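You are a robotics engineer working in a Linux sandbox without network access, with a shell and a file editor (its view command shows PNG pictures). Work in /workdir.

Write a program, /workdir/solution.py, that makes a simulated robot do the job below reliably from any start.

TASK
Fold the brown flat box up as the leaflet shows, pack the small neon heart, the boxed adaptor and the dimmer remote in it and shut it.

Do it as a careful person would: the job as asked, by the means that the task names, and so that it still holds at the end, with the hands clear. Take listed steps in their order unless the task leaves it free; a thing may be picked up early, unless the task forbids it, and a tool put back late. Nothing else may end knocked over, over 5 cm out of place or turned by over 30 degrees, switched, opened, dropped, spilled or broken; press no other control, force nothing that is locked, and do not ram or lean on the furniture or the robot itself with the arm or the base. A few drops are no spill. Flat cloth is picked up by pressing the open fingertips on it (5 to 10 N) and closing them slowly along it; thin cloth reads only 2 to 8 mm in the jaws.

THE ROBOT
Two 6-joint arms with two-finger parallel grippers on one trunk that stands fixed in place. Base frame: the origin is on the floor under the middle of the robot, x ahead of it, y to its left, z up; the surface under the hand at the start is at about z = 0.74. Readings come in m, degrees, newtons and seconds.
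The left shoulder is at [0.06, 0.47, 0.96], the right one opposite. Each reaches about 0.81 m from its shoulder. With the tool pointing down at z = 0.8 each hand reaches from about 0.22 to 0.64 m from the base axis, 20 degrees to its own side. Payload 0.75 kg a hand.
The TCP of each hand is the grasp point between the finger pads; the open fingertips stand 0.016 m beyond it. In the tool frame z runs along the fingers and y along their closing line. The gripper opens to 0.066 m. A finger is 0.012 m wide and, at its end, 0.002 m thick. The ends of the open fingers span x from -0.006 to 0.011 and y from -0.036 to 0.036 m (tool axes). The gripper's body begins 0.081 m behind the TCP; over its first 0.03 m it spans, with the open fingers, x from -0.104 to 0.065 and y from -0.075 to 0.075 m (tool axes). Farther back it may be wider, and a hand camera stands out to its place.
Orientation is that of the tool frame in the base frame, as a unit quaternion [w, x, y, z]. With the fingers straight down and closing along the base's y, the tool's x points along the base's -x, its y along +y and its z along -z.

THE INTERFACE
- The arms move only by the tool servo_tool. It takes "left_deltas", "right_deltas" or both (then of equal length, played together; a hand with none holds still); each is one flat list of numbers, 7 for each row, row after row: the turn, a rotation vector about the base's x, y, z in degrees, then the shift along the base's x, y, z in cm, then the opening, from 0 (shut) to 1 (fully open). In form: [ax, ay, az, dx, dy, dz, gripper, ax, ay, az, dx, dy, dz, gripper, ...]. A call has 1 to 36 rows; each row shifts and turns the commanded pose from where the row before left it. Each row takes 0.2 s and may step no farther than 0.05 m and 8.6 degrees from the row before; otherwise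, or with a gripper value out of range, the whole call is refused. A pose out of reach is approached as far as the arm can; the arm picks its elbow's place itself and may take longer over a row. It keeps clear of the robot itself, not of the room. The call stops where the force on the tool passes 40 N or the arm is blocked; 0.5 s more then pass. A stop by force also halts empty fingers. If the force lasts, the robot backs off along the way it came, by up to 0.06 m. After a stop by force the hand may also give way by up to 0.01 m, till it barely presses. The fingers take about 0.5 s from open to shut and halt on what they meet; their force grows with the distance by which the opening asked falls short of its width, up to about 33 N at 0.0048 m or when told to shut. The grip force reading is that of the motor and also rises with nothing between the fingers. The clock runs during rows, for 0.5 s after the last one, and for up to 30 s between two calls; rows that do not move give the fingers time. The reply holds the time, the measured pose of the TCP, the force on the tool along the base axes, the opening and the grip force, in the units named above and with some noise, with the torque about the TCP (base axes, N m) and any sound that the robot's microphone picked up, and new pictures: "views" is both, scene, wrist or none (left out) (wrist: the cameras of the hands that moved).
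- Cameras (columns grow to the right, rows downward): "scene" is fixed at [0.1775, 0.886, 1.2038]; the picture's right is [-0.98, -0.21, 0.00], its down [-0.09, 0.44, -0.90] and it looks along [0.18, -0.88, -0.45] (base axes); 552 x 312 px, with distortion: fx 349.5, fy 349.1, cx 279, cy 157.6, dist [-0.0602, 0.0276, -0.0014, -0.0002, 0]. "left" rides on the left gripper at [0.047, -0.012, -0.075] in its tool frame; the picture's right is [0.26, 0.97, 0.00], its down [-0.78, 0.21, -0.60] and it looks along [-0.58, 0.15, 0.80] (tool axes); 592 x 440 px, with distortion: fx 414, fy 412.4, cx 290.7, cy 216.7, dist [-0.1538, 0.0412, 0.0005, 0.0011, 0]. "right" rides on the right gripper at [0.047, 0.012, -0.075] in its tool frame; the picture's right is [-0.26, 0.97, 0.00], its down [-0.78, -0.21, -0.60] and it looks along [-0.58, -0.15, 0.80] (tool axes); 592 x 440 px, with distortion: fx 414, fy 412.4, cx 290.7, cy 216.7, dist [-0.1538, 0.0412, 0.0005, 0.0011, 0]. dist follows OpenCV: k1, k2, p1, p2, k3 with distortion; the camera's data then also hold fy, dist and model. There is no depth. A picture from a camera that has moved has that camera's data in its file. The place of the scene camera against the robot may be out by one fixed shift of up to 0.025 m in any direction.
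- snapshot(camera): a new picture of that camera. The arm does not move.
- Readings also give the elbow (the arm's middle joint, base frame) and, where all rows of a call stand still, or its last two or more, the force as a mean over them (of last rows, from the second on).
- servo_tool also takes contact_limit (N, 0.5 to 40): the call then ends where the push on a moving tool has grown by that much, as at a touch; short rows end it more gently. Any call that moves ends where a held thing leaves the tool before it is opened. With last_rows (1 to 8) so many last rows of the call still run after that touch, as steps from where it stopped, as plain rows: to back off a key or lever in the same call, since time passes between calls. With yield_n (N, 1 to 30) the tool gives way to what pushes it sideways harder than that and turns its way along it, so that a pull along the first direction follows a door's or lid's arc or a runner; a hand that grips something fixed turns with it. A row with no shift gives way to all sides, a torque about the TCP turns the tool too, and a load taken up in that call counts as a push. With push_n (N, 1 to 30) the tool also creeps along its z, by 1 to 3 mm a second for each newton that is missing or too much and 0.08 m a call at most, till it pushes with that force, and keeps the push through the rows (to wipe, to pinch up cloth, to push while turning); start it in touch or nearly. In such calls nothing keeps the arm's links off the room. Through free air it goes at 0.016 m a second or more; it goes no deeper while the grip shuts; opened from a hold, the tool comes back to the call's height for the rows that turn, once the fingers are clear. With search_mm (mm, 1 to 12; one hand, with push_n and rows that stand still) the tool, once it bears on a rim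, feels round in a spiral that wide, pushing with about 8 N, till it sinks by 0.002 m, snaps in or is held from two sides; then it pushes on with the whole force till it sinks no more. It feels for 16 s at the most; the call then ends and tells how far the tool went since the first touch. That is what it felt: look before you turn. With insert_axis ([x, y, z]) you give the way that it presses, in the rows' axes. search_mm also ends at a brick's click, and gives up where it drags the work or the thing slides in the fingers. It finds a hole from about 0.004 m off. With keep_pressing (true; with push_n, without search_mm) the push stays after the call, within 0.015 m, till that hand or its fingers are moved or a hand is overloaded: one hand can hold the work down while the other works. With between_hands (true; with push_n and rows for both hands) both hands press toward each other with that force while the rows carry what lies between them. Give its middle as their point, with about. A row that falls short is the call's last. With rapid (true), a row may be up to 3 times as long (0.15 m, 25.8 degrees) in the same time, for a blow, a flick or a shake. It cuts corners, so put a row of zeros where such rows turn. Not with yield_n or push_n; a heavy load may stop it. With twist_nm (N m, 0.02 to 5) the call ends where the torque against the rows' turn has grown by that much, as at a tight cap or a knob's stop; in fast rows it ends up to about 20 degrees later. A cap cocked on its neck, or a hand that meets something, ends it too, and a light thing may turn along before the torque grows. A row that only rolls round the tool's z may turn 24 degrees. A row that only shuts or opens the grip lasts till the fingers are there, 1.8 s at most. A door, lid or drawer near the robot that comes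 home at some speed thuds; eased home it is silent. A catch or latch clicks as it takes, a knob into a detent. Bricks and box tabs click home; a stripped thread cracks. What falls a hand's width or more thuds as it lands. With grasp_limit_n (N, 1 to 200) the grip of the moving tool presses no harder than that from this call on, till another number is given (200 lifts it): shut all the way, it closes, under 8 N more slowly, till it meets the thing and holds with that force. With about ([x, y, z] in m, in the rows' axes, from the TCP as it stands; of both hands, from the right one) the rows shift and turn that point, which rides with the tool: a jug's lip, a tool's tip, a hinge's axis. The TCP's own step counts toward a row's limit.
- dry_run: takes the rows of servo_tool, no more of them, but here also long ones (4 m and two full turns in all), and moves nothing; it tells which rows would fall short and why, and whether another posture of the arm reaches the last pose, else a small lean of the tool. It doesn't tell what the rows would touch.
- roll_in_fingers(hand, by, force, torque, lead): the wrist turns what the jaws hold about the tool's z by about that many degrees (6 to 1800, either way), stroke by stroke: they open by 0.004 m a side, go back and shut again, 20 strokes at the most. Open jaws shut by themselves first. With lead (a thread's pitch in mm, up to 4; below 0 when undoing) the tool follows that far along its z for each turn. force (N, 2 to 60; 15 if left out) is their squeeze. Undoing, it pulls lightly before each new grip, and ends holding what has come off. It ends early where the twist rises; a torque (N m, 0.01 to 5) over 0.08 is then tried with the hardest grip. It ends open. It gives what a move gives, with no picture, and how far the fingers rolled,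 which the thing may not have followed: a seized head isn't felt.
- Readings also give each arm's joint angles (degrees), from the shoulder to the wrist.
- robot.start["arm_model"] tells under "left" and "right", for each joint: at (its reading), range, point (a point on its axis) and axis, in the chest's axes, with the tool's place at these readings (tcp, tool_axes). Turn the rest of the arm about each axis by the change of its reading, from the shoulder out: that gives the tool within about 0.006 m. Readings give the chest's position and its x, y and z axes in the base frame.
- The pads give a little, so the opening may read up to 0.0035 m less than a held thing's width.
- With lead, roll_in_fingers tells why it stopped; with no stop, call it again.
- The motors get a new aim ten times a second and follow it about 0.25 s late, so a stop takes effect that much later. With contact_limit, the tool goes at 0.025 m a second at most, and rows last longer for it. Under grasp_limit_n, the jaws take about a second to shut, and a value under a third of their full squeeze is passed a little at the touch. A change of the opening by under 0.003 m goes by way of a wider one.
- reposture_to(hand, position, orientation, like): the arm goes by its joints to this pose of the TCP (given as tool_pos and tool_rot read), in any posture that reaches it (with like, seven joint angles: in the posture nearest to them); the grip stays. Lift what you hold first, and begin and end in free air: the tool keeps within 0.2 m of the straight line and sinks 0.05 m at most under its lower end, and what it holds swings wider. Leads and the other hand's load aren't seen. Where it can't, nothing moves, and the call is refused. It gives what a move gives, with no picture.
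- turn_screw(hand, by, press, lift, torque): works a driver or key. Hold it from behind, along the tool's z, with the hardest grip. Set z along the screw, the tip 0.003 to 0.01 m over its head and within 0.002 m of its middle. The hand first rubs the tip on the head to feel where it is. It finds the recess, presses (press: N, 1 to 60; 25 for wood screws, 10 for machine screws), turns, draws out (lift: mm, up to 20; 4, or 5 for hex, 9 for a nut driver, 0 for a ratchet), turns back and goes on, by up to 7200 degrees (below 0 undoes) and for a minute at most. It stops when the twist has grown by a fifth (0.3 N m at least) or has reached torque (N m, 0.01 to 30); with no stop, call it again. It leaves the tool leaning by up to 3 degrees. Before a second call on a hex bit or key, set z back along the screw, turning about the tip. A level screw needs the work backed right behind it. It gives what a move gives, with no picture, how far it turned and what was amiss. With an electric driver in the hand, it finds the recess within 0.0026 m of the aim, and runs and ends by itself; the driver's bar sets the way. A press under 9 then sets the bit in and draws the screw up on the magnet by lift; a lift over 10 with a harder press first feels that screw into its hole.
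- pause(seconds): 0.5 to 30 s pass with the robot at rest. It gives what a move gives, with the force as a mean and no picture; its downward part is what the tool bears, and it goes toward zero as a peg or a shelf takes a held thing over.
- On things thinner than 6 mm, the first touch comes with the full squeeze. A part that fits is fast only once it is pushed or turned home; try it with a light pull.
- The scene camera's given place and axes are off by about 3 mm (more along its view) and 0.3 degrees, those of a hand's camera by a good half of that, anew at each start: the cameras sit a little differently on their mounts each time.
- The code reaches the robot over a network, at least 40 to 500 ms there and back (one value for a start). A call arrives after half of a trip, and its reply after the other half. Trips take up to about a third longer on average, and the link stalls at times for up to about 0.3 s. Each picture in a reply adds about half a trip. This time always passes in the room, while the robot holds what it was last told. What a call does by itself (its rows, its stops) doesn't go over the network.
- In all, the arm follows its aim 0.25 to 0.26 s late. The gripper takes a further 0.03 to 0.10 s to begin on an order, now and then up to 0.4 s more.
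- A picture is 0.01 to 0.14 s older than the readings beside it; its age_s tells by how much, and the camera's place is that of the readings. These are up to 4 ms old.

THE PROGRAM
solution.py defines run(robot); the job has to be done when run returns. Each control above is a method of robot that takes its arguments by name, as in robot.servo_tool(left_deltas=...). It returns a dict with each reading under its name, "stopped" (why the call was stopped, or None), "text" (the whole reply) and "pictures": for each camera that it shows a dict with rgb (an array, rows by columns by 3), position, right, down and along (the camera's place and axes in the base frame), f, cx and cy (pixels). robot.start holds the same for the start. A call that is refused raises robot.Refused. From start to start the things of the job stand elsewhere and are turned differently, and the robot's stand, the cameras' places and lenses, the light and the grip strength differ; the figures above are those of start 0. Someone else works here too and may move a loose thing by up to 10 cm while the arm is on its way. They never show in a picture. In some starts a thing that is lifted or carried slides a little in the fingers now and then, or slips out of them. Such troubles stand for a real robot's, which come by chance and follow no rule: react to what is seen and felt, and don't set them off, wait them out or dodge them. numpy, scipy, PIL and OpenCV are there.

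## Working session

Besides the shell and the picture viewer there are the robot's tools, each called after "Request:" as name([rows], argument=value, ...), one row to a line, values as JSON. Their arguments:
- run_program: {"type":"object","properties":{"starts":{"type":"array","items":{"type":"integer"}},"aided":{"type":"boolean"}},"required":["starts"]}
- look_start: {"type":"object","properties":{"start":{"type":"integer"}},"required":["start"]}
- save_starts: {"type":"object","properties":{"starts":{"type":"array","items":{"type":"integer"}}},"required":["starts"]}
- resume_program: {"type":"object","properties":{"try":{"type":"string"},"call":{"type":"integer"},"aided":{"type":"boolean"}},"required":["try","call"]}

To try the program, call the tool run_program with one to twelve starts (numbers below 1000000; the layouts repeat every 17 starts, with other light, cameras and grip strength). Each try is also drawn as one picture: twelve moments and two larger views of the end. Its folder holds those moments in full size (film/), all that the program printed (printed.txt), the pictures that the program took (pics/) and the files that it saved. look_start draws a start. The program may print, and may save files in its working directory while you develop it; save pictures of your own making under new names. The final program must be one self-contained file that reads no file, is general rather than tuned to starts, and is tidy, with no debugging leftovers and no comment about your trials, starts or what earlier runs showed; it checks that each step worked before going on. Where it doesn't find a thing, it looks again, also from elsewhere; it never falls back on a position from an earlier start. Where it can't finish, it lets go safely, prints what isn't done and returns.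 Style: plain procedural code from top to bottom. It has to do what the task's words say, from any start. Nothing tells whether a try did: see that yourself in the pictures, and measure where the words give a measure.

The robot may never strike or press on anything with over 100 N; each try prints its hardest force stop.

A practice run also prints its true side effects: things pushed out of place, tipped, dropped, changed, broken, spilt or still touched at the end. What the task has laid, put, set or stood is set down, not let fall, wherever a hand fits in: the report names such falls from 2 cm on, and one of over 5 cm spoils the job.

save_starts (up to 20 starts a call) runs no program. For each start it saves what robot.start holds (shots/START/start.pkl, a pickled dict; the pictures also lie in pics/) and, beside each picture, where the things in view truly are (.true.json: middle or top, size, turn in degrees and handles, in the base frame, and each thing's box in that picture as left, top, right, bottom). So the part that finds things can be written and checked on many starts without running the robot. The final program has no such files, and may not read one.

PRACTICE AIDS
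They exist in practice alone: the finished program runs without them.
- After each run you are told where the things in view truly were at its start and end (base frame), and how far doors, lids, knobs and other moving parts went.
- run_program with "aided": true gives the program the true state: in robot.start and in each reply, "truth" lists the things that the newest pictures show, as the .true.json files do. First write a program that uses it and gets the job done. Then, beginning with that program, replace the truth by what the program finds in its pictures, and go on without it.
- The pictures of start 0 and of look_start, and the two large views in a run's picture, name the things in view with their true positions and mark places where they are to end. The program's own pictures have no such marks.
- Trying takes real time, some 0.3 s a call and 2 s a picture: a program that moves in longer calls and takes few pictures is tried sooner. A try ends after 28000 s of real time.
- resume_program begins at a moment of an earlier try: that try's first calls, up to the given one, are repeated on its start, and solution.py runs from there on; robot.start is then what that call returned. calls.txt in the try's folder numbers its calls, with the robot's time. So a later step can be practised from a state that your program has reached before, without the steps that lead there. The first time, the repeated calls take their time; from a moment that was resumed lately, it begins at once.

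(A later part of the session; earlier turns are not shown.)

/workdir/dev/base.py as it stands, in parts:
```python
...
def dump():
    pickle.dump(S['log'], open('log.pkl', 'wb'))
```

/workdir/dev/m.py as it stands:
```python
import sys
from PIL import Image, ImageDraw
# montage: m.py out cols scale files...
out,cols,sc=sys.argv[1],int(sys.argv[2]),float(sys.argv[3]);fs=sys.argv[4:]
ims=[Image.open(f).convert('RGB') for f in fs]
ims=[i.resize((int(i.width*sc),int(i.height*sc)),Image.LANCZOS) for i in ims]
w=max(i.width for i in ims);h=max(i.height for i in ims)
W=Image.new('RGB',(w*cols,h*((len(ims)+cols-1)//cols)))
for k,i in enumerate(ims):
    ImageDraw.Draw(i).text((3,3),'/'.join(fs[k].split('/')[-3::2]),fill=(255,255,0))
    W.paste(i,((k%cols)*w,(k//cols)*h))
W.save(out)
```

View /workdir/tmp/a.png

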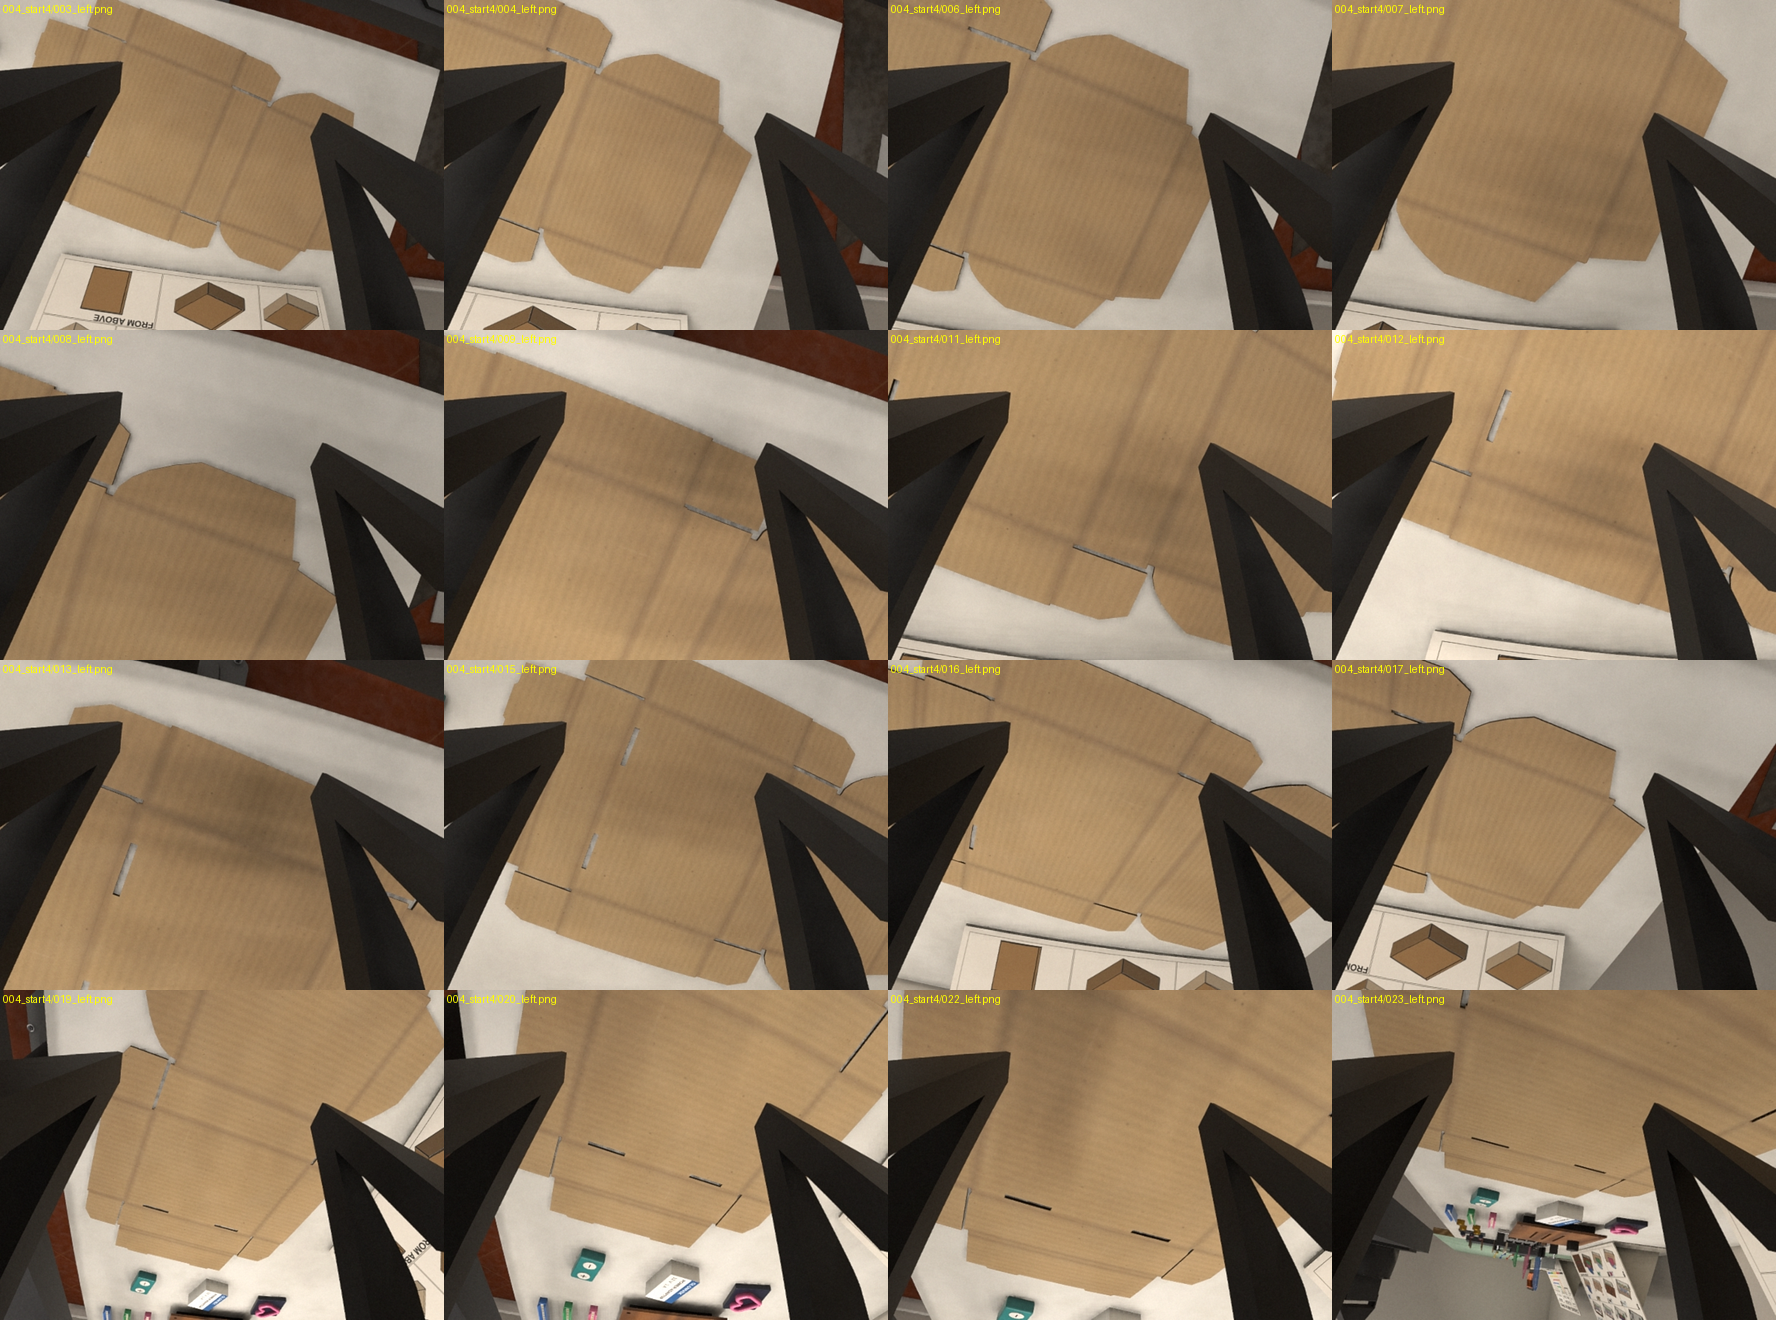

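```bash
cd /workdir; cat > dev/rect.py <<'EOF'
import numpy as np, cv2, pickle, sys
from scipy.spatial.transform import Rotation as Rot
def proj(c,P):
    R=np.array([c['right'],c['down'],c['along']]);q=(P-c['position'])@R.T
    z=np.maximum(q[...,2],1e-4);x=q[...,0]/z;y=q[...,1]/z;k1,k2,p1,p2,_=c['dist'];r2=x*x+y*y
    d=1+k1*r2+k2*r2*r2
    u=c['f']*(x*d+2*p1*x*y+p2*(r2+2*x*x))+c['cx'];v=c['fy']*(y*d+p1*(r2+2*y*y)+2*p2*x*y)+c['cy']
    return np.stack([u,v],-1),(q[...,2]>0.01)&(r2<1.3)
def rect(c,cx,cy,yaw,s=0.0005,U=(-0.18,0.18),V=(-0.22,0.36),z=0.743):
    u,v=np.meshgrid(np.arange(U[0],U[1],s),np.arange(V[0],V[1],s),indexing='ij')
    a=np.radians(yaw);P=np.stack([cx+u*np.cos(a)-v*np.sin(a),cy+u*np.sin(a)+v*np.cos(a),u*0+z],-1)
    px,ok=proj(c,P);px[~ok]=-10
    return cv2.remap(c['rgb'],px[...,0].astype('f4'),px[...,1].astype('f4'),cv2.INTER_LINEAR)
if __name__=='__main__':
    L=pickle.load(open('runs/004_start4/log.pkl','rb'))
    ims=[]
    for i in [1,2,10,22]:
        c=list(L[i]['pictures'].values())[0]
        im=rect(c,0.391,0.135,-10,s=0.00066)
        for u in (-0.1497,-0.0965,0.0965,0.1497): im[int((u+0.18)/0.00066),::2]=(255,0,0)
        for v in (-0.1416,-0.0817,0.0817,0.1346,0.287): im[::2,int((v+0.22)/0.00066)]=(255,0,0)
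        ims.append(im)
    cv2.imwrite('tmp/a.png',np.vstack([np.hstack(ims[:2]),np.hstack(ims[2:])])[...,::-1])
EOF
python3 dev/rect.py
```

```text
(no output)
```

View /workdir/tmp/a.png

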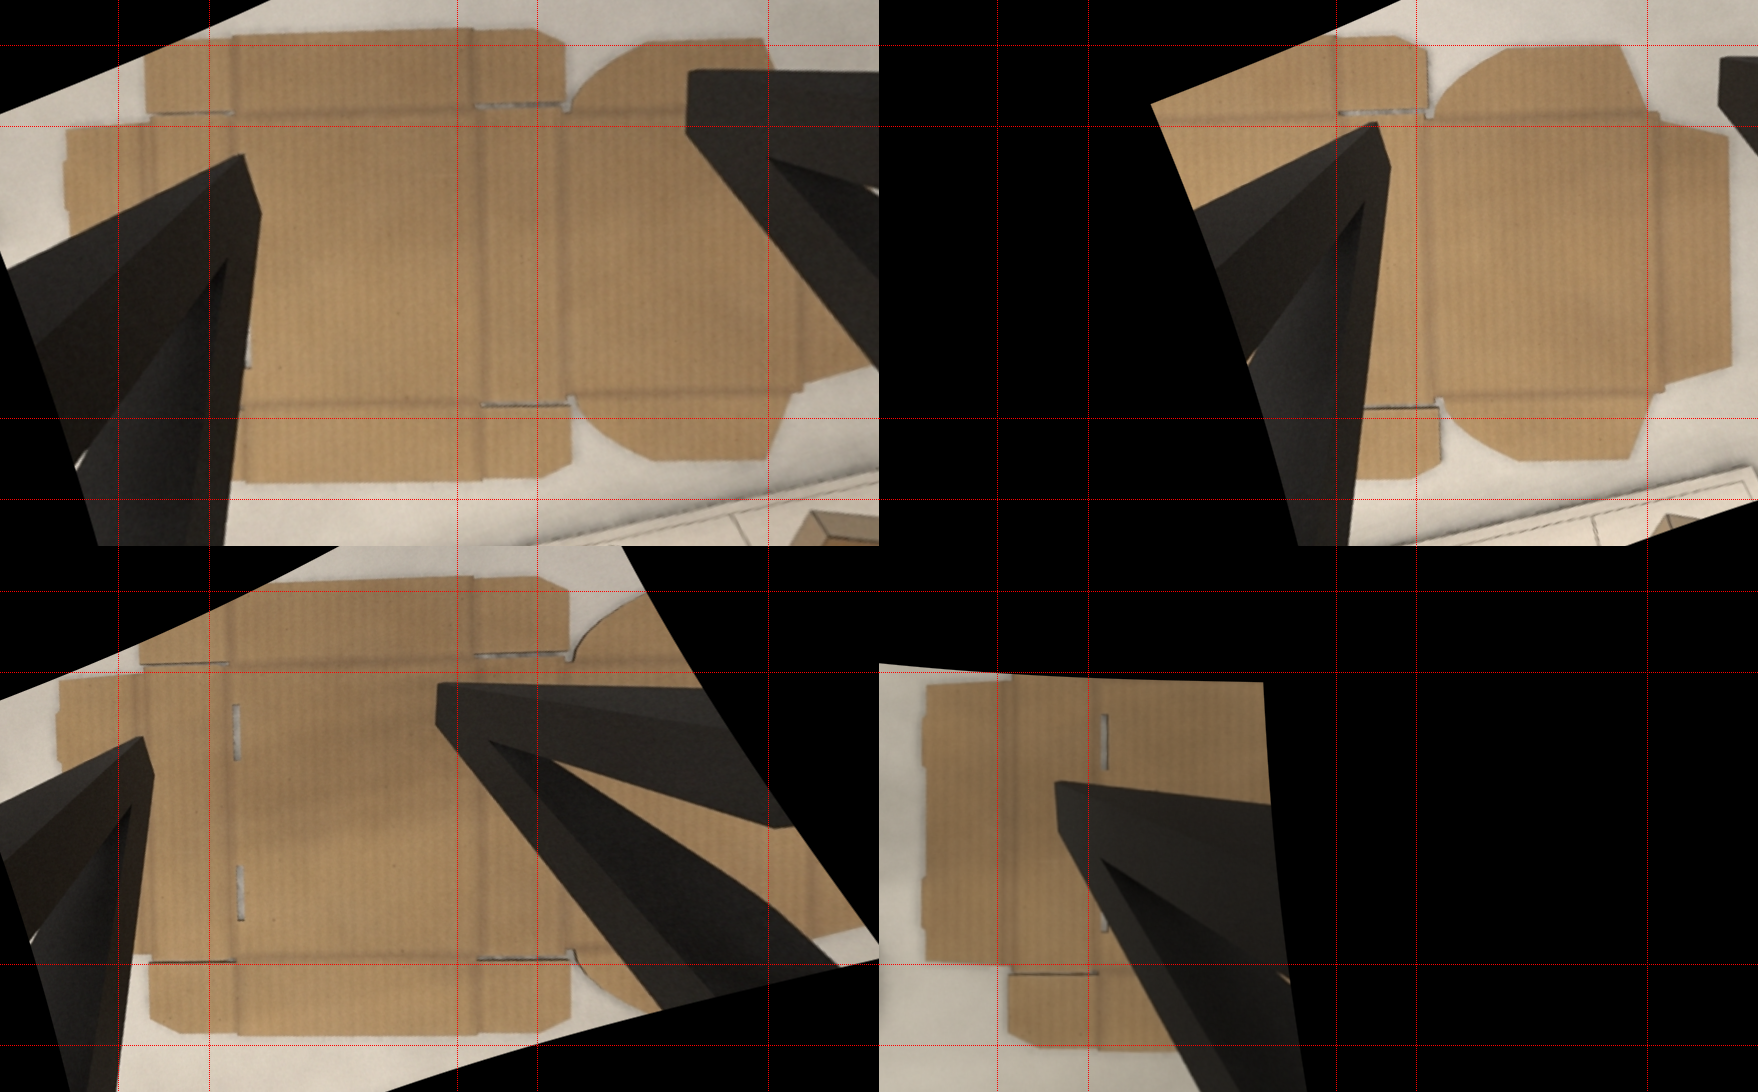

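```bash
cd /workdir; cat > dev/fit0.py <<'EOF'
import numpy as np, cv2, pickle, sys
sys.path.insert(0,'dev')
from rect import *
from scipy.optimize import least_squares
from scipy.ndimage import map_coordinates, gaussian_filter
np.set_printoptions(precision=4, suppress=True, linewidth=160)
P0=dict(iw=-0.1905,tab=-0.1935,t0=0.0345,t1=0.0675,iu=0.092,fu=0.0965,eu0=0.0985,ev=0.137,ec=0.138,ecv=0.118,eu1=0.1485,su=0.1497,sv=0.078,
  w0u=0.098,w0v=0.141,w1u=0.112,w1v=0.155,w2u=0.124,w2v=0.171,wu=0.1335,w3v=0.19,w4v=0.266,w5v=0.281,lu=0.092,fl0=0.086,fl1=0.076,fv=0.333,s0=0.033,s1=0.069,sv0=-0.0775,sv1=-0.0725)
def segs(p):
    g=type('o',(),p)
    ch=[[(0,g.iw),(g.t0,g.iw)],[(g.t0,g.tab),(g.t1,g.tab)],[(g.t1,g.iw),(g.iu,g.iw),(g.iu,-0.138)],[(g.eu0,-g.ev),(g.ec,-g.ev),(g.eu1,-g.ecv),(g.eu1,-g.sv)],[(g.su,-g.sv),(g.su,g.sv)],[(g.eu1,g.sv),(g.eu1,g.ecv),(g.ec,g.ev),(g.eu0+0.012,g.ev)],
        [(g.w0u,g.w0v),(g.w1u,g.w1v),(g.w2u,g.w2v),(g.wu,g.w3v),(g.wu,g.w4v),(g.lu,g.w5v)],[(g.fl0,0.288),(g.fl1,g.fv),(0,g.fv)],[(g.s0,g.sv0),(g.s0,g.sv1),(g.s1,g.sv1),(g.s1,g.sv0),(g.s0,g.sv0)]]
    s=[(c[i],c[i+1]) for c in ch for i in range(len(c)-1)]
    s+=[((-b[0],b[1]),(-a[0],a[1])) for a,b in s]
    return np.array(s)
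S0=segs(P0);IDX=[];TT=[]
for i,(a,b) in enumerate(S0):
    l=np.linalg.norm(b-a);n=max(1,int(l/0.003))
    for t in (np.arange(n)+0.5)/n:
        if min(t,1-t)*l>0.0014: IDX.append(i);TT.append(t)
IDX=np.array(IDX);TT=np.array(TT)[:,None]
def pts(p,box):
    s=segs(p)[IDX];q=s[:,0]*(1-TT)+s[:,1]*TT;d=s[:,1]-s[:,0];d/=np.linalg.norm(d,axis=1)[:,None];n=np.c_[d[:,1],-d[:,0]]
    a=np.radians(box[2]);R=np.array([[np.cos(a),np.sin(a)],[-np.sin(a),np.cos(a)]])
    return np.c_[q@R+box[:2],np.full(len(q),0.7428)],np.c_[d@R,np.zeros(len(q))],np.c_[n@R,np.zeros(len(q))]
def moved(c,x):
    R=Rot.from_rotvec(x[:3]).as_matrix();d=dict(c)
    for k in('right','down','along'):d[k]=R@c[k]
    d['position']=c['position']+x[3:6];return d
def measure(c,p,box,rng):
    P,D,N=pts(p,box);a,ok=proj(c,P);b,_=proj(c,P+D*1e-3);e,_=proj(c,P+N*1e-3)
    t=b-a;t/=np.linalg.norm(t,axis=1)[:,None]+1e-9;n=np.c_[t[:,1],-t[:,0]];n*=np.sign(np.sum(n*(e-a),1))[:,None]
    im=c['rgb'].astype(float);ch=gaussian_filter(im[...,1]-im[...,2]+0.3*(im[...,0]-im[...,1]),0.7)
    ks=np.arange(-rng-3,rng+3.01,0.5);X=a[:,None]+n[:,None]*ks[None,:,None]
    pr=map_coordinates(ch,[X[...,1],X[...,0]],order=1,cval=np.nan)
    g=pr[:,:-6]-pr[:,6:];g=np.nan_to_num(g);kk=ks[3:-3]
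    fm=map_coordinates(c['mask'].astype(float),[X[...,1],X[...,0]],order=1,cval=1)[:,3:-3]>0.01
    g[fm]=0
    j=np.argmax(g[:,1:-1]*np.exp(-(kk[1:-1]/(rng*1.5))**2),1)+1;I=np.arange(len(j));y0,y1,y2=g[I,j-1],g[I,j],g[I,j+1]
    off=kk[j]+0.5*np.clip(0.5*(y0-y2)/(y0-2*y1+y2-1e-9),-1,1)
    ok&=(y1>10)&~fm[:,len(kk)//2]
    return ok,a+n*off[:,None],n
def fitcam(c,p,box,x=None):
    x=np.zeros(6) if x is None else x
    P=pts(p,box)[0]
    for rng in (40,40,25,15,10,6,4,3,3):
        ok,m,n=measure(moved(c,x),p,box,rng)
        f=lambda x:np.r_[np.sum((proj(moved(c,x),P[ok])[0]-m[ok])*n[ok],1),x[:3]/0.1*rng/3,x[3:]/0.02*rng/3]
        s=least_squares(f,x,loss='cauchy',f_scale=max(0.5,rng/6),x_scale=0.01);x=s.x
    return x,ok.sum(),np.median(abs(s.fun))
def prep(c):
    c['mask']=cv2.dilate((cv2.GaussianBlur(c['rgb'].max(2),(0,0),1)<60).astype('u1'),np.ones((1,1)))
    c['mask']=cv2.dilate(cv2.morphologyEx(c['mask'],cv2.MORPH_OPEN,np.ones((7,7))),np.ones((9,9)))
    return c
if __name__=='__main__':
    L=pickle.load(open('runs/004_start4/log.pkl','rb'));box=np.array([0.391,0.135,-10.])
    C=[];X=[];II=[]
    for i,r in enumerate(L):
        if not r.get('pictures'):continue
        c=prep(list(r['pictures'].values())[0]);x,n,e=fitcam(c,P0,box);print(i,np.degrees(x[:3]),x[3:]*1000,n,e)
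        if e<0.7 and n>60:C.append(c);X.append(x);II.append(i)
    K=list(P0);p=dict(P0);X=np.array(X)
    for it in range(3):
        M=[measure(moved(c,x),p,box,4) for c,x in zip(C,X)]
        def f(z):
            p=dict(zip(K,z[:len(K)]));P=pts(p,box)[0];o=[]
            for c,x,(ok,m,n) in zip(C,z[len(K):].reshape(-1,6),M):o.append(np.sum((proj(moved(c,x),P[ok])[0]-m[ok])*n[ok],1))
            o.append((z[:len(K)]-np.array([P0[k] for k in K]))/np.array([0.00002 if k in('su','fv') else 0.003 for k in K]))
            return np.concatenate(o)
        s=least_squares(f,np.r_[[p[k] for k in K],X.ravel()],loss='cauchy',f_scale=0.5,x_scale=0.01,max_nfev=12)
        p=dict(zip(K,s.x[:len(K)]));X=s.x[len(K):].reshape(-1,6);print(np.median(abs(s.fun)))
    print({k:round(float(v),4) for k,v in p.items()})
    pickle.dump((p,II,X),open('tmp/fit0.pkl','wb'))
    st=np.array([np.where(rect(dict(moved(c,x),rgb=1-c['mask']),*box,s=0.00033)[...,None]>0,rect(moved(c,x),*box,s=0.00033),np.nan).astype('f2') for c,x,i in zip(C,X,II) if i in(2,3,4,5,6,7,8,9,10,22,23,24)])
    im=np.nan_to_num(np.nanmedian(st,0)).astype('u1')
    for a,b in segs(p):
        if a[0]>=0 and b[0]>=0: cv2.line(im,(int((a[1]+.22)/.00033),int((a[0]+.18)/.00033)),(int((b[1]+.22)/.00033),int((b[0]+.18)/.00033)),(255,0,0))
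    cv2.imwrite('tmp/a.png',im[...,::-1])
EOF
time python3 dev/fit0.py 2>&1 | grep -v Warn
```

```text
  im=np.nan_to_num(np.nanmedian(st,0)).astype('u1')
1 [-3.3078 -1.2291 -1.476 ] [-1.4572 13.0849 -2.942 ] 344 0.4711214847097452
2 [-1.9523 -1.2189 -1.6515] [ 3.2697  6.6377 -6.0883] 250 0.8168236513559345
3 [-0.4952  0.9629 -0.8703] [15.9049 -3.4962 -2.8544] 186 0.59327789394209
4 [-0.1559 -1.3067 -1.4051] [ 1.3411 -2.4817 -7.2383] 115 0.40692679131993087
5 [-4.9344 -2.7968 -2.8247] [-2.7823 15.9423  3.1422] 107 0.39578037543895195
6 [ 1.4408 -1.0448 -1.8591] [ -1.8425  -0.117  -24.579 ] 72 0.17378401647559283
7 [ 2.3991 -2.4183  0.7565] [ -7.222  -21.4193  -3.152 ] 110 0.6961877886937275
8 [-1.8642 -7.6874  0.1895] [-15.385  -14.447   19.2025] 132 0.4048532853238046
9 [-3.099  -1.2375 -1.4549] [-12.7798  11.3725 -11.8101] 82 0.384699426085404
10 [-2.0245 -2.5188 -1.0699] [-12.0426  -1.2395  -3.3808] 314 0.43940145351181936
11 [-2.4326  0.3921 -2.3399] [0.2416 3.1024 8.721 ] 268 0.42211772020454236
12 [-1.3681 -0.1601 -1.2966] [ 7.9904 -0.3438  5.4916] 228 0.3480645241133745
13 [-0.6217 -2.4413 -1.2966] [-7.9755 -3.334  -1.1587] 349 0.278750547122915
14 [-1.152  -1.9964 -1.6221] [-5.969  -6.2939 -0.623 ] 216 0.24862196572724843
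15 [-0.9463 -1.5153 -2.1127] [-1.3451 -5.0614  1.533 ] 195 0.22858390293413722
16 [ 0.6719 -2.4877 -0.9075] [-1.363   1.2325  0.4658] 196 0.2361877040964292
17 [-0.71   -2.7204 -1.091 ] [-7.3847 -8.0103 -3.5344] 152 0.21881980253223335
18 [-2.0225 -2.7271 -2.2592] [-16.9216   1.842    0.4051] 109 0.25193122514823163
19 [ 0.0781 -0.6662 -0.9302] [ 5.2125 -4.8638 -5.0906] 156 0.30630348410334607
20 [-5.3162 -0.1103 -1.8056] [ 9.3008  9.2571 25.6027] 128 0.23710179561598171
22 [-1.8978 -1.0277 -0.0641] [-9.071  10.721  -3.3732] 167 0.2929572473871801
23 [ 0.3376 -0.0396 -0.1526] [-0.3799 -1.7059 -5.173 ] 138 0.2947033592300784
24 [-0.3549  0.2055 -0.6255] [ 4.0324  1.7258 -5.4651] 133 0.21707702105127558
25 [-0.2376  0.6436 -0.6117] [ 2.3131  3.9993 -1.3482] 243 0.283239296216251
26 [-0.0056  0.8368 -0.3223] [ 1.6185  3.5429 -0.0962] 481 0.3240915934656018
27 [ 0.04    0.7732 -0.6392] [ 0.1642  3.7224 -0.5764] 364 0.40809825435519687
28 [ 0.732   0.5249 -0.2544] [2.5359 4.8127 0.8045] 424 0.275125417773939
29 [ 0.6778  0.8259 -0.0036] [ 2.041  -2.5156 -5.4834] 259 0.5106498387267883
30 [-2.3642 -3.2262  1.3977] [-21.5432   7.5153  -7.1759] 79 0.08864007287807588
0.16395536051205117
0.11683113195059754
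0.10248313932279399
{'iw': -0.1928, 'tab': -0.1958, 't0': 0.0345, 't1': 0.0675, 'iu': 0.0928, 'fu': 0.0965, 'eu0': 0.0985, 'ev': 0.1384, 'ec': 0.1378, 'ecv': 0.1185, 'eu1': 0.1478, 'su': 0.1497, 'sv': 0.078, 'w0u': 0.0979, 'w0v': 0.1411, 'w1u': 0.113, 'w1v': 0.1515, 'w2u': 0.1263, 'w2v': 0.1698, 'wu': 0.1371, 'w3v': 0.1908, 'w4v': 0.264, 'w5v': 0.2818, 'lu': 0.0922, 'fl0': 0.0875, 'fl1': 0.0756, 'fv': 0.333, 's0': 0.0348, 's1': 0.0718, 'sv0': -0.0776, 'sv1': -0.0728}
real	0m18.477s
user	0m21.390s
sys	0m1.688s
```

View /workdir/tmp/a.png

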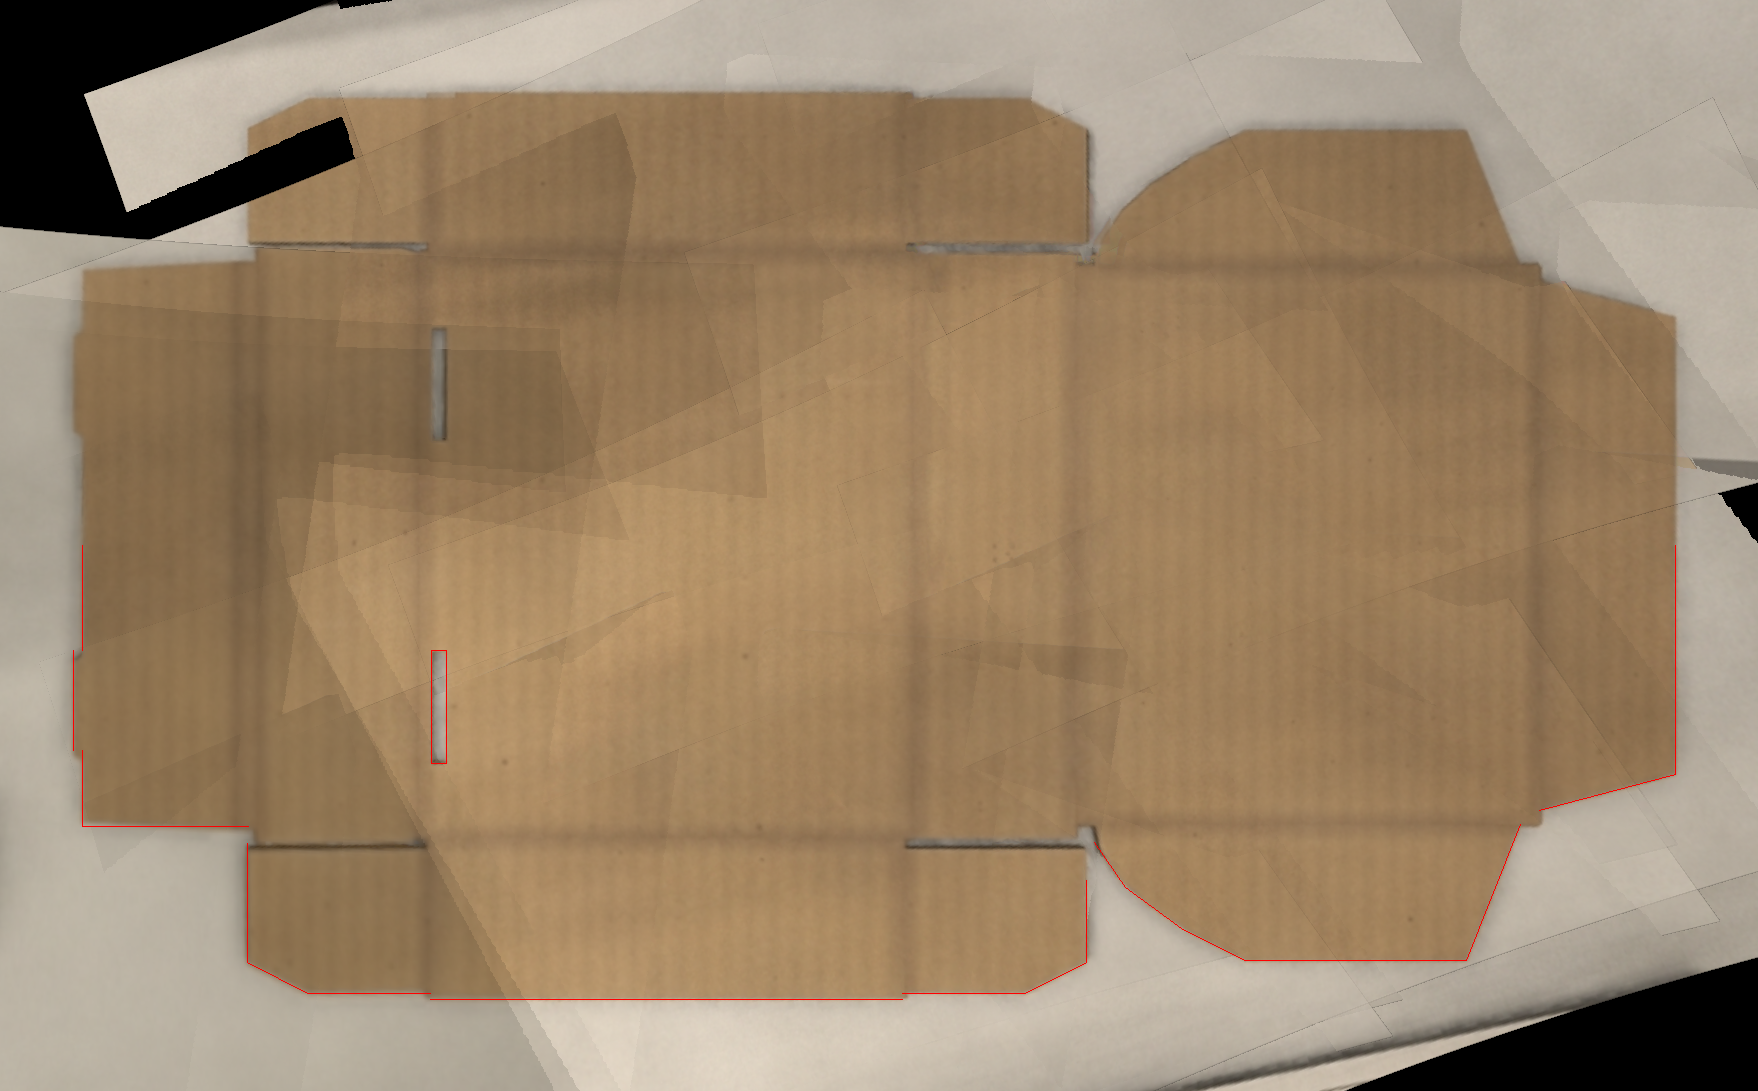

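```bash
cd /workdir; cat > dev/kin.py <<'EOF'
import numpy as np, pickle
from scipy.spatial.transform import Rotation as Rot
from scipy.optimize import least_squares
np.set_printoptions(precision=3, suppress=True, linewidth=170)
J=[0,1,3,4,5,6]
def rv(v): return Rot.from_rotvec(v).as_matrix()
class Arm:
    def __init__(s,start,h):
        m=start['arm_model'][h];s.q0=np.array(m['at'])[J];s.pt=np.array(m['point'])[J]+start['chest position'];s.ax=np.array(m['axis'])[J];s.ax/=np.linalg.norm(s.ax,axis=1)[:,None]
        s.tcp=np.array(m['tcp'])+start['chest position'];s.R=Rot.from_matrix(np.array(m['tool_axes']).T).as_matrix();s.rng=np.array(m['range'])[J]
    def fk(s,q):
        R=np.eye(3);t=np.zeros(3);P=[];A=[]
        for i in range(6):
            p=R@s.pt[i]+t;a=R@s.ax[i];P.append(p);A.append(a)
            Q=rv(a*np.radians(q[i]-s.q0[i]));R=Q@R;t=Q@(t-p)+p
        return R@s.tcp+t,R@s.R,np.array(P),np.array(A)
    def jac(s,q):
        p,R,P,A=s.fk(q);return np.vstack([np.cross(A,p-P).T,A.T])
    def ik(s,p,R,q=None):
        q=s.q0 if q is None else q
        def f(q):
            a,B,_,_=s.fk(q);return np.r_[a-p,0.2*Rot.from_matrix(B@R.T).as_rotvec()]
        r=least_squares(f,np.clip(q,s.rng[:,0]+.01,s.rng[:,1]-.01),bounds=(s.rng[:,0],s.rng[:,1]),x_scale=50);return r.x,np.linalg.norm(r.fun)
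def pose(r, h):
    q = r[h + '_tool_rot']
    return np.array(r[h + '_tool_pos']), Rot.from_quat([q[1], q[2], q[3], q[0]]).as_matrix()
if __name__=='__main__':
    st=pickle.load(open('shots/4/start.pkl','rb'));L=pickle.load(open('runs/004_start4/log.pkl','rb'));p,II,X=pickle.load(open('tmp/fit0.pkl','rb'))
    for i,x in zip(II,X):
        r=L[i];h=r['cmd'][0];A=Arm(st,h);q=np.array(r[h+'_joint angles'])[J];p,R=pose(r,h);c=r['pictures'][h]
        a,B,_,_=A.fk(q)
        pt=c['position']+x[3:]+rv(x[:3])@(p-c['position'])
        dq=np.degrees(np.linalg.solve(A.jac(q),np.r_[pt-p,x[:3]]))
        print(i,h[0],'fk',(a-p)*1000,'tcp',((pt-p)*1000).round(1),'rot',np.degrees(x[:3]).round(1),'dq',dq.round(2),'cam',R.T@(c['position']-p)*1000)
EOF
python3 dev/kin.py
```

```text
1 l fk [-0.184  0.171  0.363] tcp [-0.7 -2.7 -1.6] rot [-2.2 -1.3 -1.4] dq [ 0.15 -1.36  2.13 -0.07 -2.61 -2.37] cam [ 46.792 -12.992 -75.473]
3 l fk [0.433 0.081 0.016] tcp [ 1.7 -1.  -3.6] rot [-1.3 -1.8 -1.8] dq [ 0.12 -0.54  0.99 -0.07 -2.23 -2.17] cam [ 46.452 -12.933 -75.734]
4 l fk [ 0.155 -0.238 -0.001] tcp [ 1.7 -1.3 -3.9] rot [-1.2 -1.8 -1.8] dq [ 0.18 -0.55  1.19 -0.13 -2.45 -2.06] cam [ 46.42  -13.152 -75.491]
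5 l fk [-0.245  0.223 -0.218] tcp [ 1.2  0.  -3.4] rot [-1.7 -2.  -1.8] dq [-0.07 -0.77  1.19  0.09 -2.45 -2.55] cam [ 46.464 -12.788 -75.485]
6 l fk [-0.121  0.043  0.237] tcp [ 2.1 -1.2 -3.1] rot [ 0.1 -0.7 -1.7] dq [ 0.48  0.62 -0.6  -0.99 -0.26 -0.81] cam [ 46.914 -12.991 -75.569]
7 l fk [-0.005  0.097  0.267] tcp [-0.1 -4.  -3.1] rot [-1.6 -1.5 -1.4] dq [ 0.39 -0.74  1.51  0.03 -2.49 -1.88] cam [ 46.742 -12.837 -75.508]
8 l fk [-0.225 -0.125 -0.226] tcp [  7.5 -12.9  14.5] rot [-4.5 -4.7 -1.5] dq [ 0.51 -7.57 10.93 -1.38 -8.95 -4.68] cam [ 46.446 -12.684 -75.552]
9 l fk [ 0.287 -0.307  0.331] tcp [-8.7  3.1 -7.1] rot [-1.4 -0.7 -1.3] dq [ 0.59 -1.32  3.69  0.28 -3.3  -2.24] cam [ 46.329 -13.045 -75.844]
10 l fk [-0.042  0.342 -0.323] tcp [-2.  -4.1 -1.2] rot [-2.3 -1.2 -1.3] dq [ 0.35 -1.26  2.15  0.19 -2.76 -2.22] cam [ 46.612 -12.878 -75.372]
11 l fk [-0.546  0.081 -0.181] tcp [-2.1 -5.3  2.2] rot [-1.9 -0.7 -2.2] dq [ 0.49 -0.82  0.65  0.47 -1.88 -1.9 ] cam [ 47.063 -12.947 -75.072]
12 l fk [-0.058 -0.248 -0.248] tcp [ 2.2 -2.4  1.2] rot [-1.  -1.6 -2.2] dq [ 0.17 -0.84  0.47  0.1  -1.5  -2.05] cam [ 46.769 -12.842 -75.161]
13 l fk [ 0.055 -0.078  0.303] tcp [ 0.4 -3.2  0.8] rot [-0.7 -1.9 -2.1] dq [ 0.48 -1.02  0.97  0.12 -1.88 -1.74] cam [ 46.657 -12.154 -75.387]
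14 l fk [ 0.276 -0.013  0.089] tcp [-2.  -6.   1.3] rot [-1.6 -1.4 -2.1] dq [ 0.74 -0.9   1.05  0.36 -2.18 -1.6 ] cam [ 46.863 -11.89  -75.334]
15 l fk [-0.166 -0.466  0.128] tcp [-2.  -6.4  1. ] rot [-1.5 -1.5 -2.1] dq [ 0.79 -0.75  1.05  0.43 -2.31 -1.65] cam [ 46.453 -12.195 -75.366]
16 l fk [ 0.197 -0.095  0.384] tcp [-0.3  1.7  0. ] rot [ 0.6 -2.4 -1.1] dq [ 0.31 -0.84  1.08  0.39 -1.87 -2.31] cam [ 46.814 -12.005 -74.973]
17 l fk [-0.151  0.213 -0.111] tcp [-0.2 -5.4  0.6] rot [-1.1 -1.8 -2. ] dq [ 0.74 -0.65  0.96  0.14 -2.36 -1.4 ] cam [ 46.461 -12.689 -75.323]
18 l fk [ 0.094 -0.09   0.032] tcp [ 0.8 -4.   0.6] rot [-1.2 -1.6 -2.1] dq [ 0.38 -0.6   0.89  0.21 -2.25 -1.84] cam [ 46.685 -13.039 -75.215]
19 l fk [-0.737 -0.43  -0.094] tcp [ 0.5 -2.1  1. ] rot [-1.3 -1.3 -2.2] dq [ 0.09 -0.9   1.    0.26 -1.95 -2.17] cam [ 47.518 -12.975 -75.006]
20 l fk [-0.065 -0.324 -0.097] tcp [-0.4 -1.4  1.3] rot [-1.4 -1.1 -2.2] dq [-0.03 -1.13  1.22  0.45 -1.95 -2.33] cam [ 47.578 -12.354 -75.28 ]
22 r fk [-0.08  -0.121 -0.715] tcp [0.8 0.4 1.1] rot [-0.8  0.8  0.1] dq [ -0.06  10.83 -21.55   2.66  11.23   4.45] cam [ 48.39   12.367 -74.904]
23 r fk [ 0.337 -0.309  0.054] tcp [ 0.5 -1.6 -0.2] rot [-0.2  1.  -0.1] dq [-0.36  0.53 -0.72  0.57  1.02 -0.04] cam [ 48.257  12.27  -75.652]
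24 r fk [-0.22  -0.073  0.047] tcp [ 1.4 -0.8 -0.5] rot [-0.5  0.8 -0.6] dq [-0.38  0.53 -0.85  0.57  1.1  -0.18] cam [ 48.441  12.574 -75.813]
25 r fk [ 0.083 -0.041 -0.083] tcp [ 1.7 -0.2 -1.7] rot [ 0.   0.8 -0.4] dq [-0.45  0.58 -0.56  0.69  0.49 -0.31] cam [ 47.847  13.349 -75.587]
26 r fk [ 0.162 -0.026 -0.106] tcp [ 0.4  1.1 -0.7] rot [ 0.1  0.8 -0.3] dq [-0.21  0.51 -0.59  0.65  0.6  -0.07] cam [ 47.151  13.884 -75.871]
27 r fk [-0.264  0.123 -0.103] tcp [ 0.6  1.3 -0.9] rot [ 0.1  0.8 -0.4] dq [-0.19  0.53 -0.66  0.67  0.62 -0.07] cam [ 47.054  13.79  -75.523]
28 r fk [ 0.181 -0.079  0.063] tcp [1.6 3.1 1.5] rot [ 0.8  0.4 -0.3] dq [-0.06  0.34 -0.56  0.84  0.58 -0.14] cam [ 47.12   13.991 -75.595]
29 r fk [-0.367  0.204  0.119] tcp [ 0.3 -0.7 -1.1] rot [-0.2  0.8 -0.2] dq [-0.28  4.02 -7.8   0.5   4.34 -0.33] cam [ 47.211  13.686 -75.691]
30 r fk [ 0.025 -0.252 -0.069] tcp [-14.4  -0.4  -9.4] rot [-2.3 -3.8  1.6] dq [ 2.84 -2.56  7.13 -4.33 -4.14  2.13] cam [ 47.867  11.513 -75.855]
```

```bash
cd /workdir; cat > tmp/t.py <<'EOF'
import sys;sys.path.insert(0,'dev')
from kin import *
import cv2
for h in('left','right'):
    ims=[]
    for s in range(17):
        st=pickle.load(open(f'shots/{s}/start.pkl','rb'));c=st['pictures'][h];p,R=pose(st,h)
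        Rc=R.T@np.array([c['right'],c['down'],c['along']]).T
        if s==0:R0=Rc;print(Rc)
        if s<8:print(h,s,R.T@(c['position']-p)*1000,np.degrees(Rot.from_matrix(Rc@R0.T).as_rotvec()),c['cx'],c['cy'],st[h+'_gripper_width'])
        ims.append(c['rgb'].max(2)<55)
    cv2.imwrite(f'tmp/{h}.png',cv2.resize((np.mean(ims,0)*255).astype('u1')[60:260,110:480],None,fx=2.4,fy=2.4,interpolation=cv2.INTER_NEAREST))
L=pickle.load(open('runs/004_start4/log.pkl','rb'));st=pickle.load(open('shots/4/start.pkl','rb'))
A=Arm(st,'left');q0=A.q0
for r in L[2:8]:
    q=np.array(r['left_joint angles'])[J];qc,e=A.ik(r['cmd'][1],r['cmd'][2],q);print('err',q-qc,'moved',np.sign(q-q0),'tau',A.jac(q).T@np.r_[r['left_force'],r['left_ft_torque']]);q0=q
EOF
python3 tmp/t.py; python3 dev/m.py tmp/a.png 2 1 tmp/left.png tmp/right.png
```

```text
[[ 0.255 -0.776 -0.577]
 [ 0.967  0.205  0.151]
 [ 0.001 -0.596  0.803]]
left 0 [ 47.327 -13.184 -75.408] [-0. -0.  0.] 290.7 216.7 0.0661
left 1 [ 46.904 -13.23  -75.103] [-0.106 -0.074 -0.185] 290.7 216.7 0.0659
left 2 [ 46.63  -12.481 -75.501] [-0.042  0.104 -0.079] 290.7 216.7 0.0661
left 3 [ 46.676 -12.967 -75.325] [-0.003 -0.071 -0.13 ] 290.7 216.7 0.066
left 4 [ 46.707 -12.92  -75.596] [-0.056 -0.159 -0.015] 290.7 216.7 0.066
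left 5 [ 46.612 -12.747 -75.161] [-0.144 -0.134 -0.058] 290.7 216.7 0.0659
left 6 [ 47.604 -12.995 -75.152] [ 0.001 -0.009 -0.128] 290.7 216.7 0.0661
left 7 [ 46.582 -11.982 -75.447] [-0.154  0.052 -0.097] 290.7 216.7 0.066
[[-0.257 -0.775 -0.577]
 [ 0.966 -0.206 -0.153]
 [-0.    -0.597  0.802]]
right 0 [ 46.986  13.83  -75.658] [0. 0. 0.] 290.7 216.7 0.0661
right 1 [ 48.18   13.074 -75.549] [ 0.028 -0.034 -0.032] 290.7 216.7 0.0659
right 2 [ 48.162  11.975 -75.827] [ 0.055  0.159 -0.072] 290.7 216.7 0.0661
right 3 [ 48.287  13.133 -75.628] [ 0.011 -0.001 -0.104] 290.7 216.7 0.066
right 4 [ 48.516  12.779 -75.696] [ 0.067 -0.075 -0.014] 290.7 216.7 0.066
right 5 [ 48.643  11.568 -75.775] [-0.119 -0.124 -0.084] 290.7 216.7 0.0659
right 6 [ 46.763  13.77  -75.931] [ 0.02   0.03  -0.144] 290.7 216.7 0.0661
right 7 [ 47.187  11.019 -75.54 ] [-0.076  0.1   -0.16 ] 290.7 216.7 0.066
err [ 0.504 -1.079  1.931  0.489 -2.359  0.993] moved [-1. -1.  1.  1.  1. -1.] tau [-0.338 -0.143 -1.261 -0.026 -0.639  0.032]
err [ 0.504 -2.257  1.918  0.521 -2.316  0.84 ] moved [ 0.  1.  1. -1. -1. -1.] tau [-0.018 -0.592 -0.551  0.137  0.056  0.085]
err [ 0.567 -2.21   3.541  0.705 -3.092  0.712] moved [-1.  1. -1. -1.  1. -1.] tau [0.333 0.505 1.465 0.024 0.76  0.045]
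err [ 0.347 -1.27   1.117  0.405 -1.59   0.43 ] moved [ 1. -1.  1.  1. -1.  1.] tau [-0.318 -0.186 -1.379 -0.107 -0.74  -0.035]
err [ 0.742 -1.697  2.23  -0.45  -2.556  0.9  ] moved [ 1.  1. -1.  1.  1.  1.] tau [ 0.152  0.154  1.058 -0.21   0.592 -0.049]
err [ 0.442 -2.241  4.072 -0.009 -3.41   0.628] moved [-1.  1. -1. -1.  1. -1.] tau [ 0.174  0.275  1.442 -0.08   1.127  0.049]
```

View /workdir/tmp/a.png

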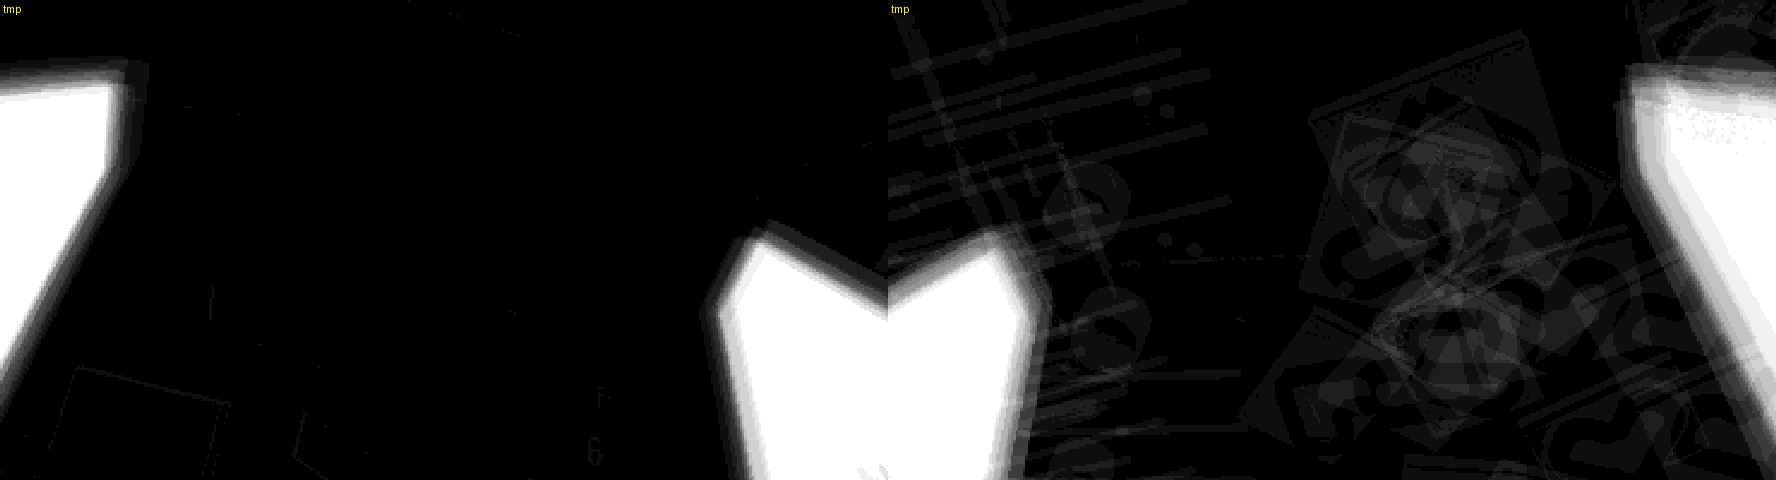

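```bash
cd /workdir; cat > tmp/t.py <<'EOF'
import sys;sys.path.insert(0,'dev')
from kin import *
from rect import proj
import cv2
L=pickle.load(open('runs/004_start4/log.pkl','rb'))
out=[]
for i,h in((7,'left'),(23,'right')):
  r=L[i];c=r['pictures'][h];p,R=pose(r,h)
  for y in(-0.033,0.033):
    x,z=np.meshgrid(np.arange(-0.04,0.04,0.0002),np.arange(-0.06,0.025,0.0002))
    P=p+np.stack([x,x*0+y,z],-1)@R.T;px,ok=proj(c,P);px[~ok]=-9
    im=cv2.remap(c['rgb'],px[...,0].astype('f4'),px[...,1].astype('f4'),1);im=(255*(im/255)**0.5).astype('u1')
    im[::50,::3]=(255,0,0);im[::3,::50]=(255,0,0);im[300,:]=(0,255,0);im[:,200]=(0,255,0);out.append(im)
a=np.hstack(out)
s=pickle.load(open('shots/14/start.pkl','rb'))['pictures']['scene']['rgb'][:130,180:440];t=pickle.load(open('shots/6/start.pkl','rb'))['pictures']['scene']['rgb'][:130,150:410]
b=cv2.resize((255*(np.hstack([s,t])/255)**0.5).astype('u1'),(1600,400),interpolation=cv2.INTER_CUBIC)
cv2.imwrite('tmp/a.png',np.vstack([a,b])[...,::-1])
EOF
python3 tmp/t.py
```

```text
(no output)
```

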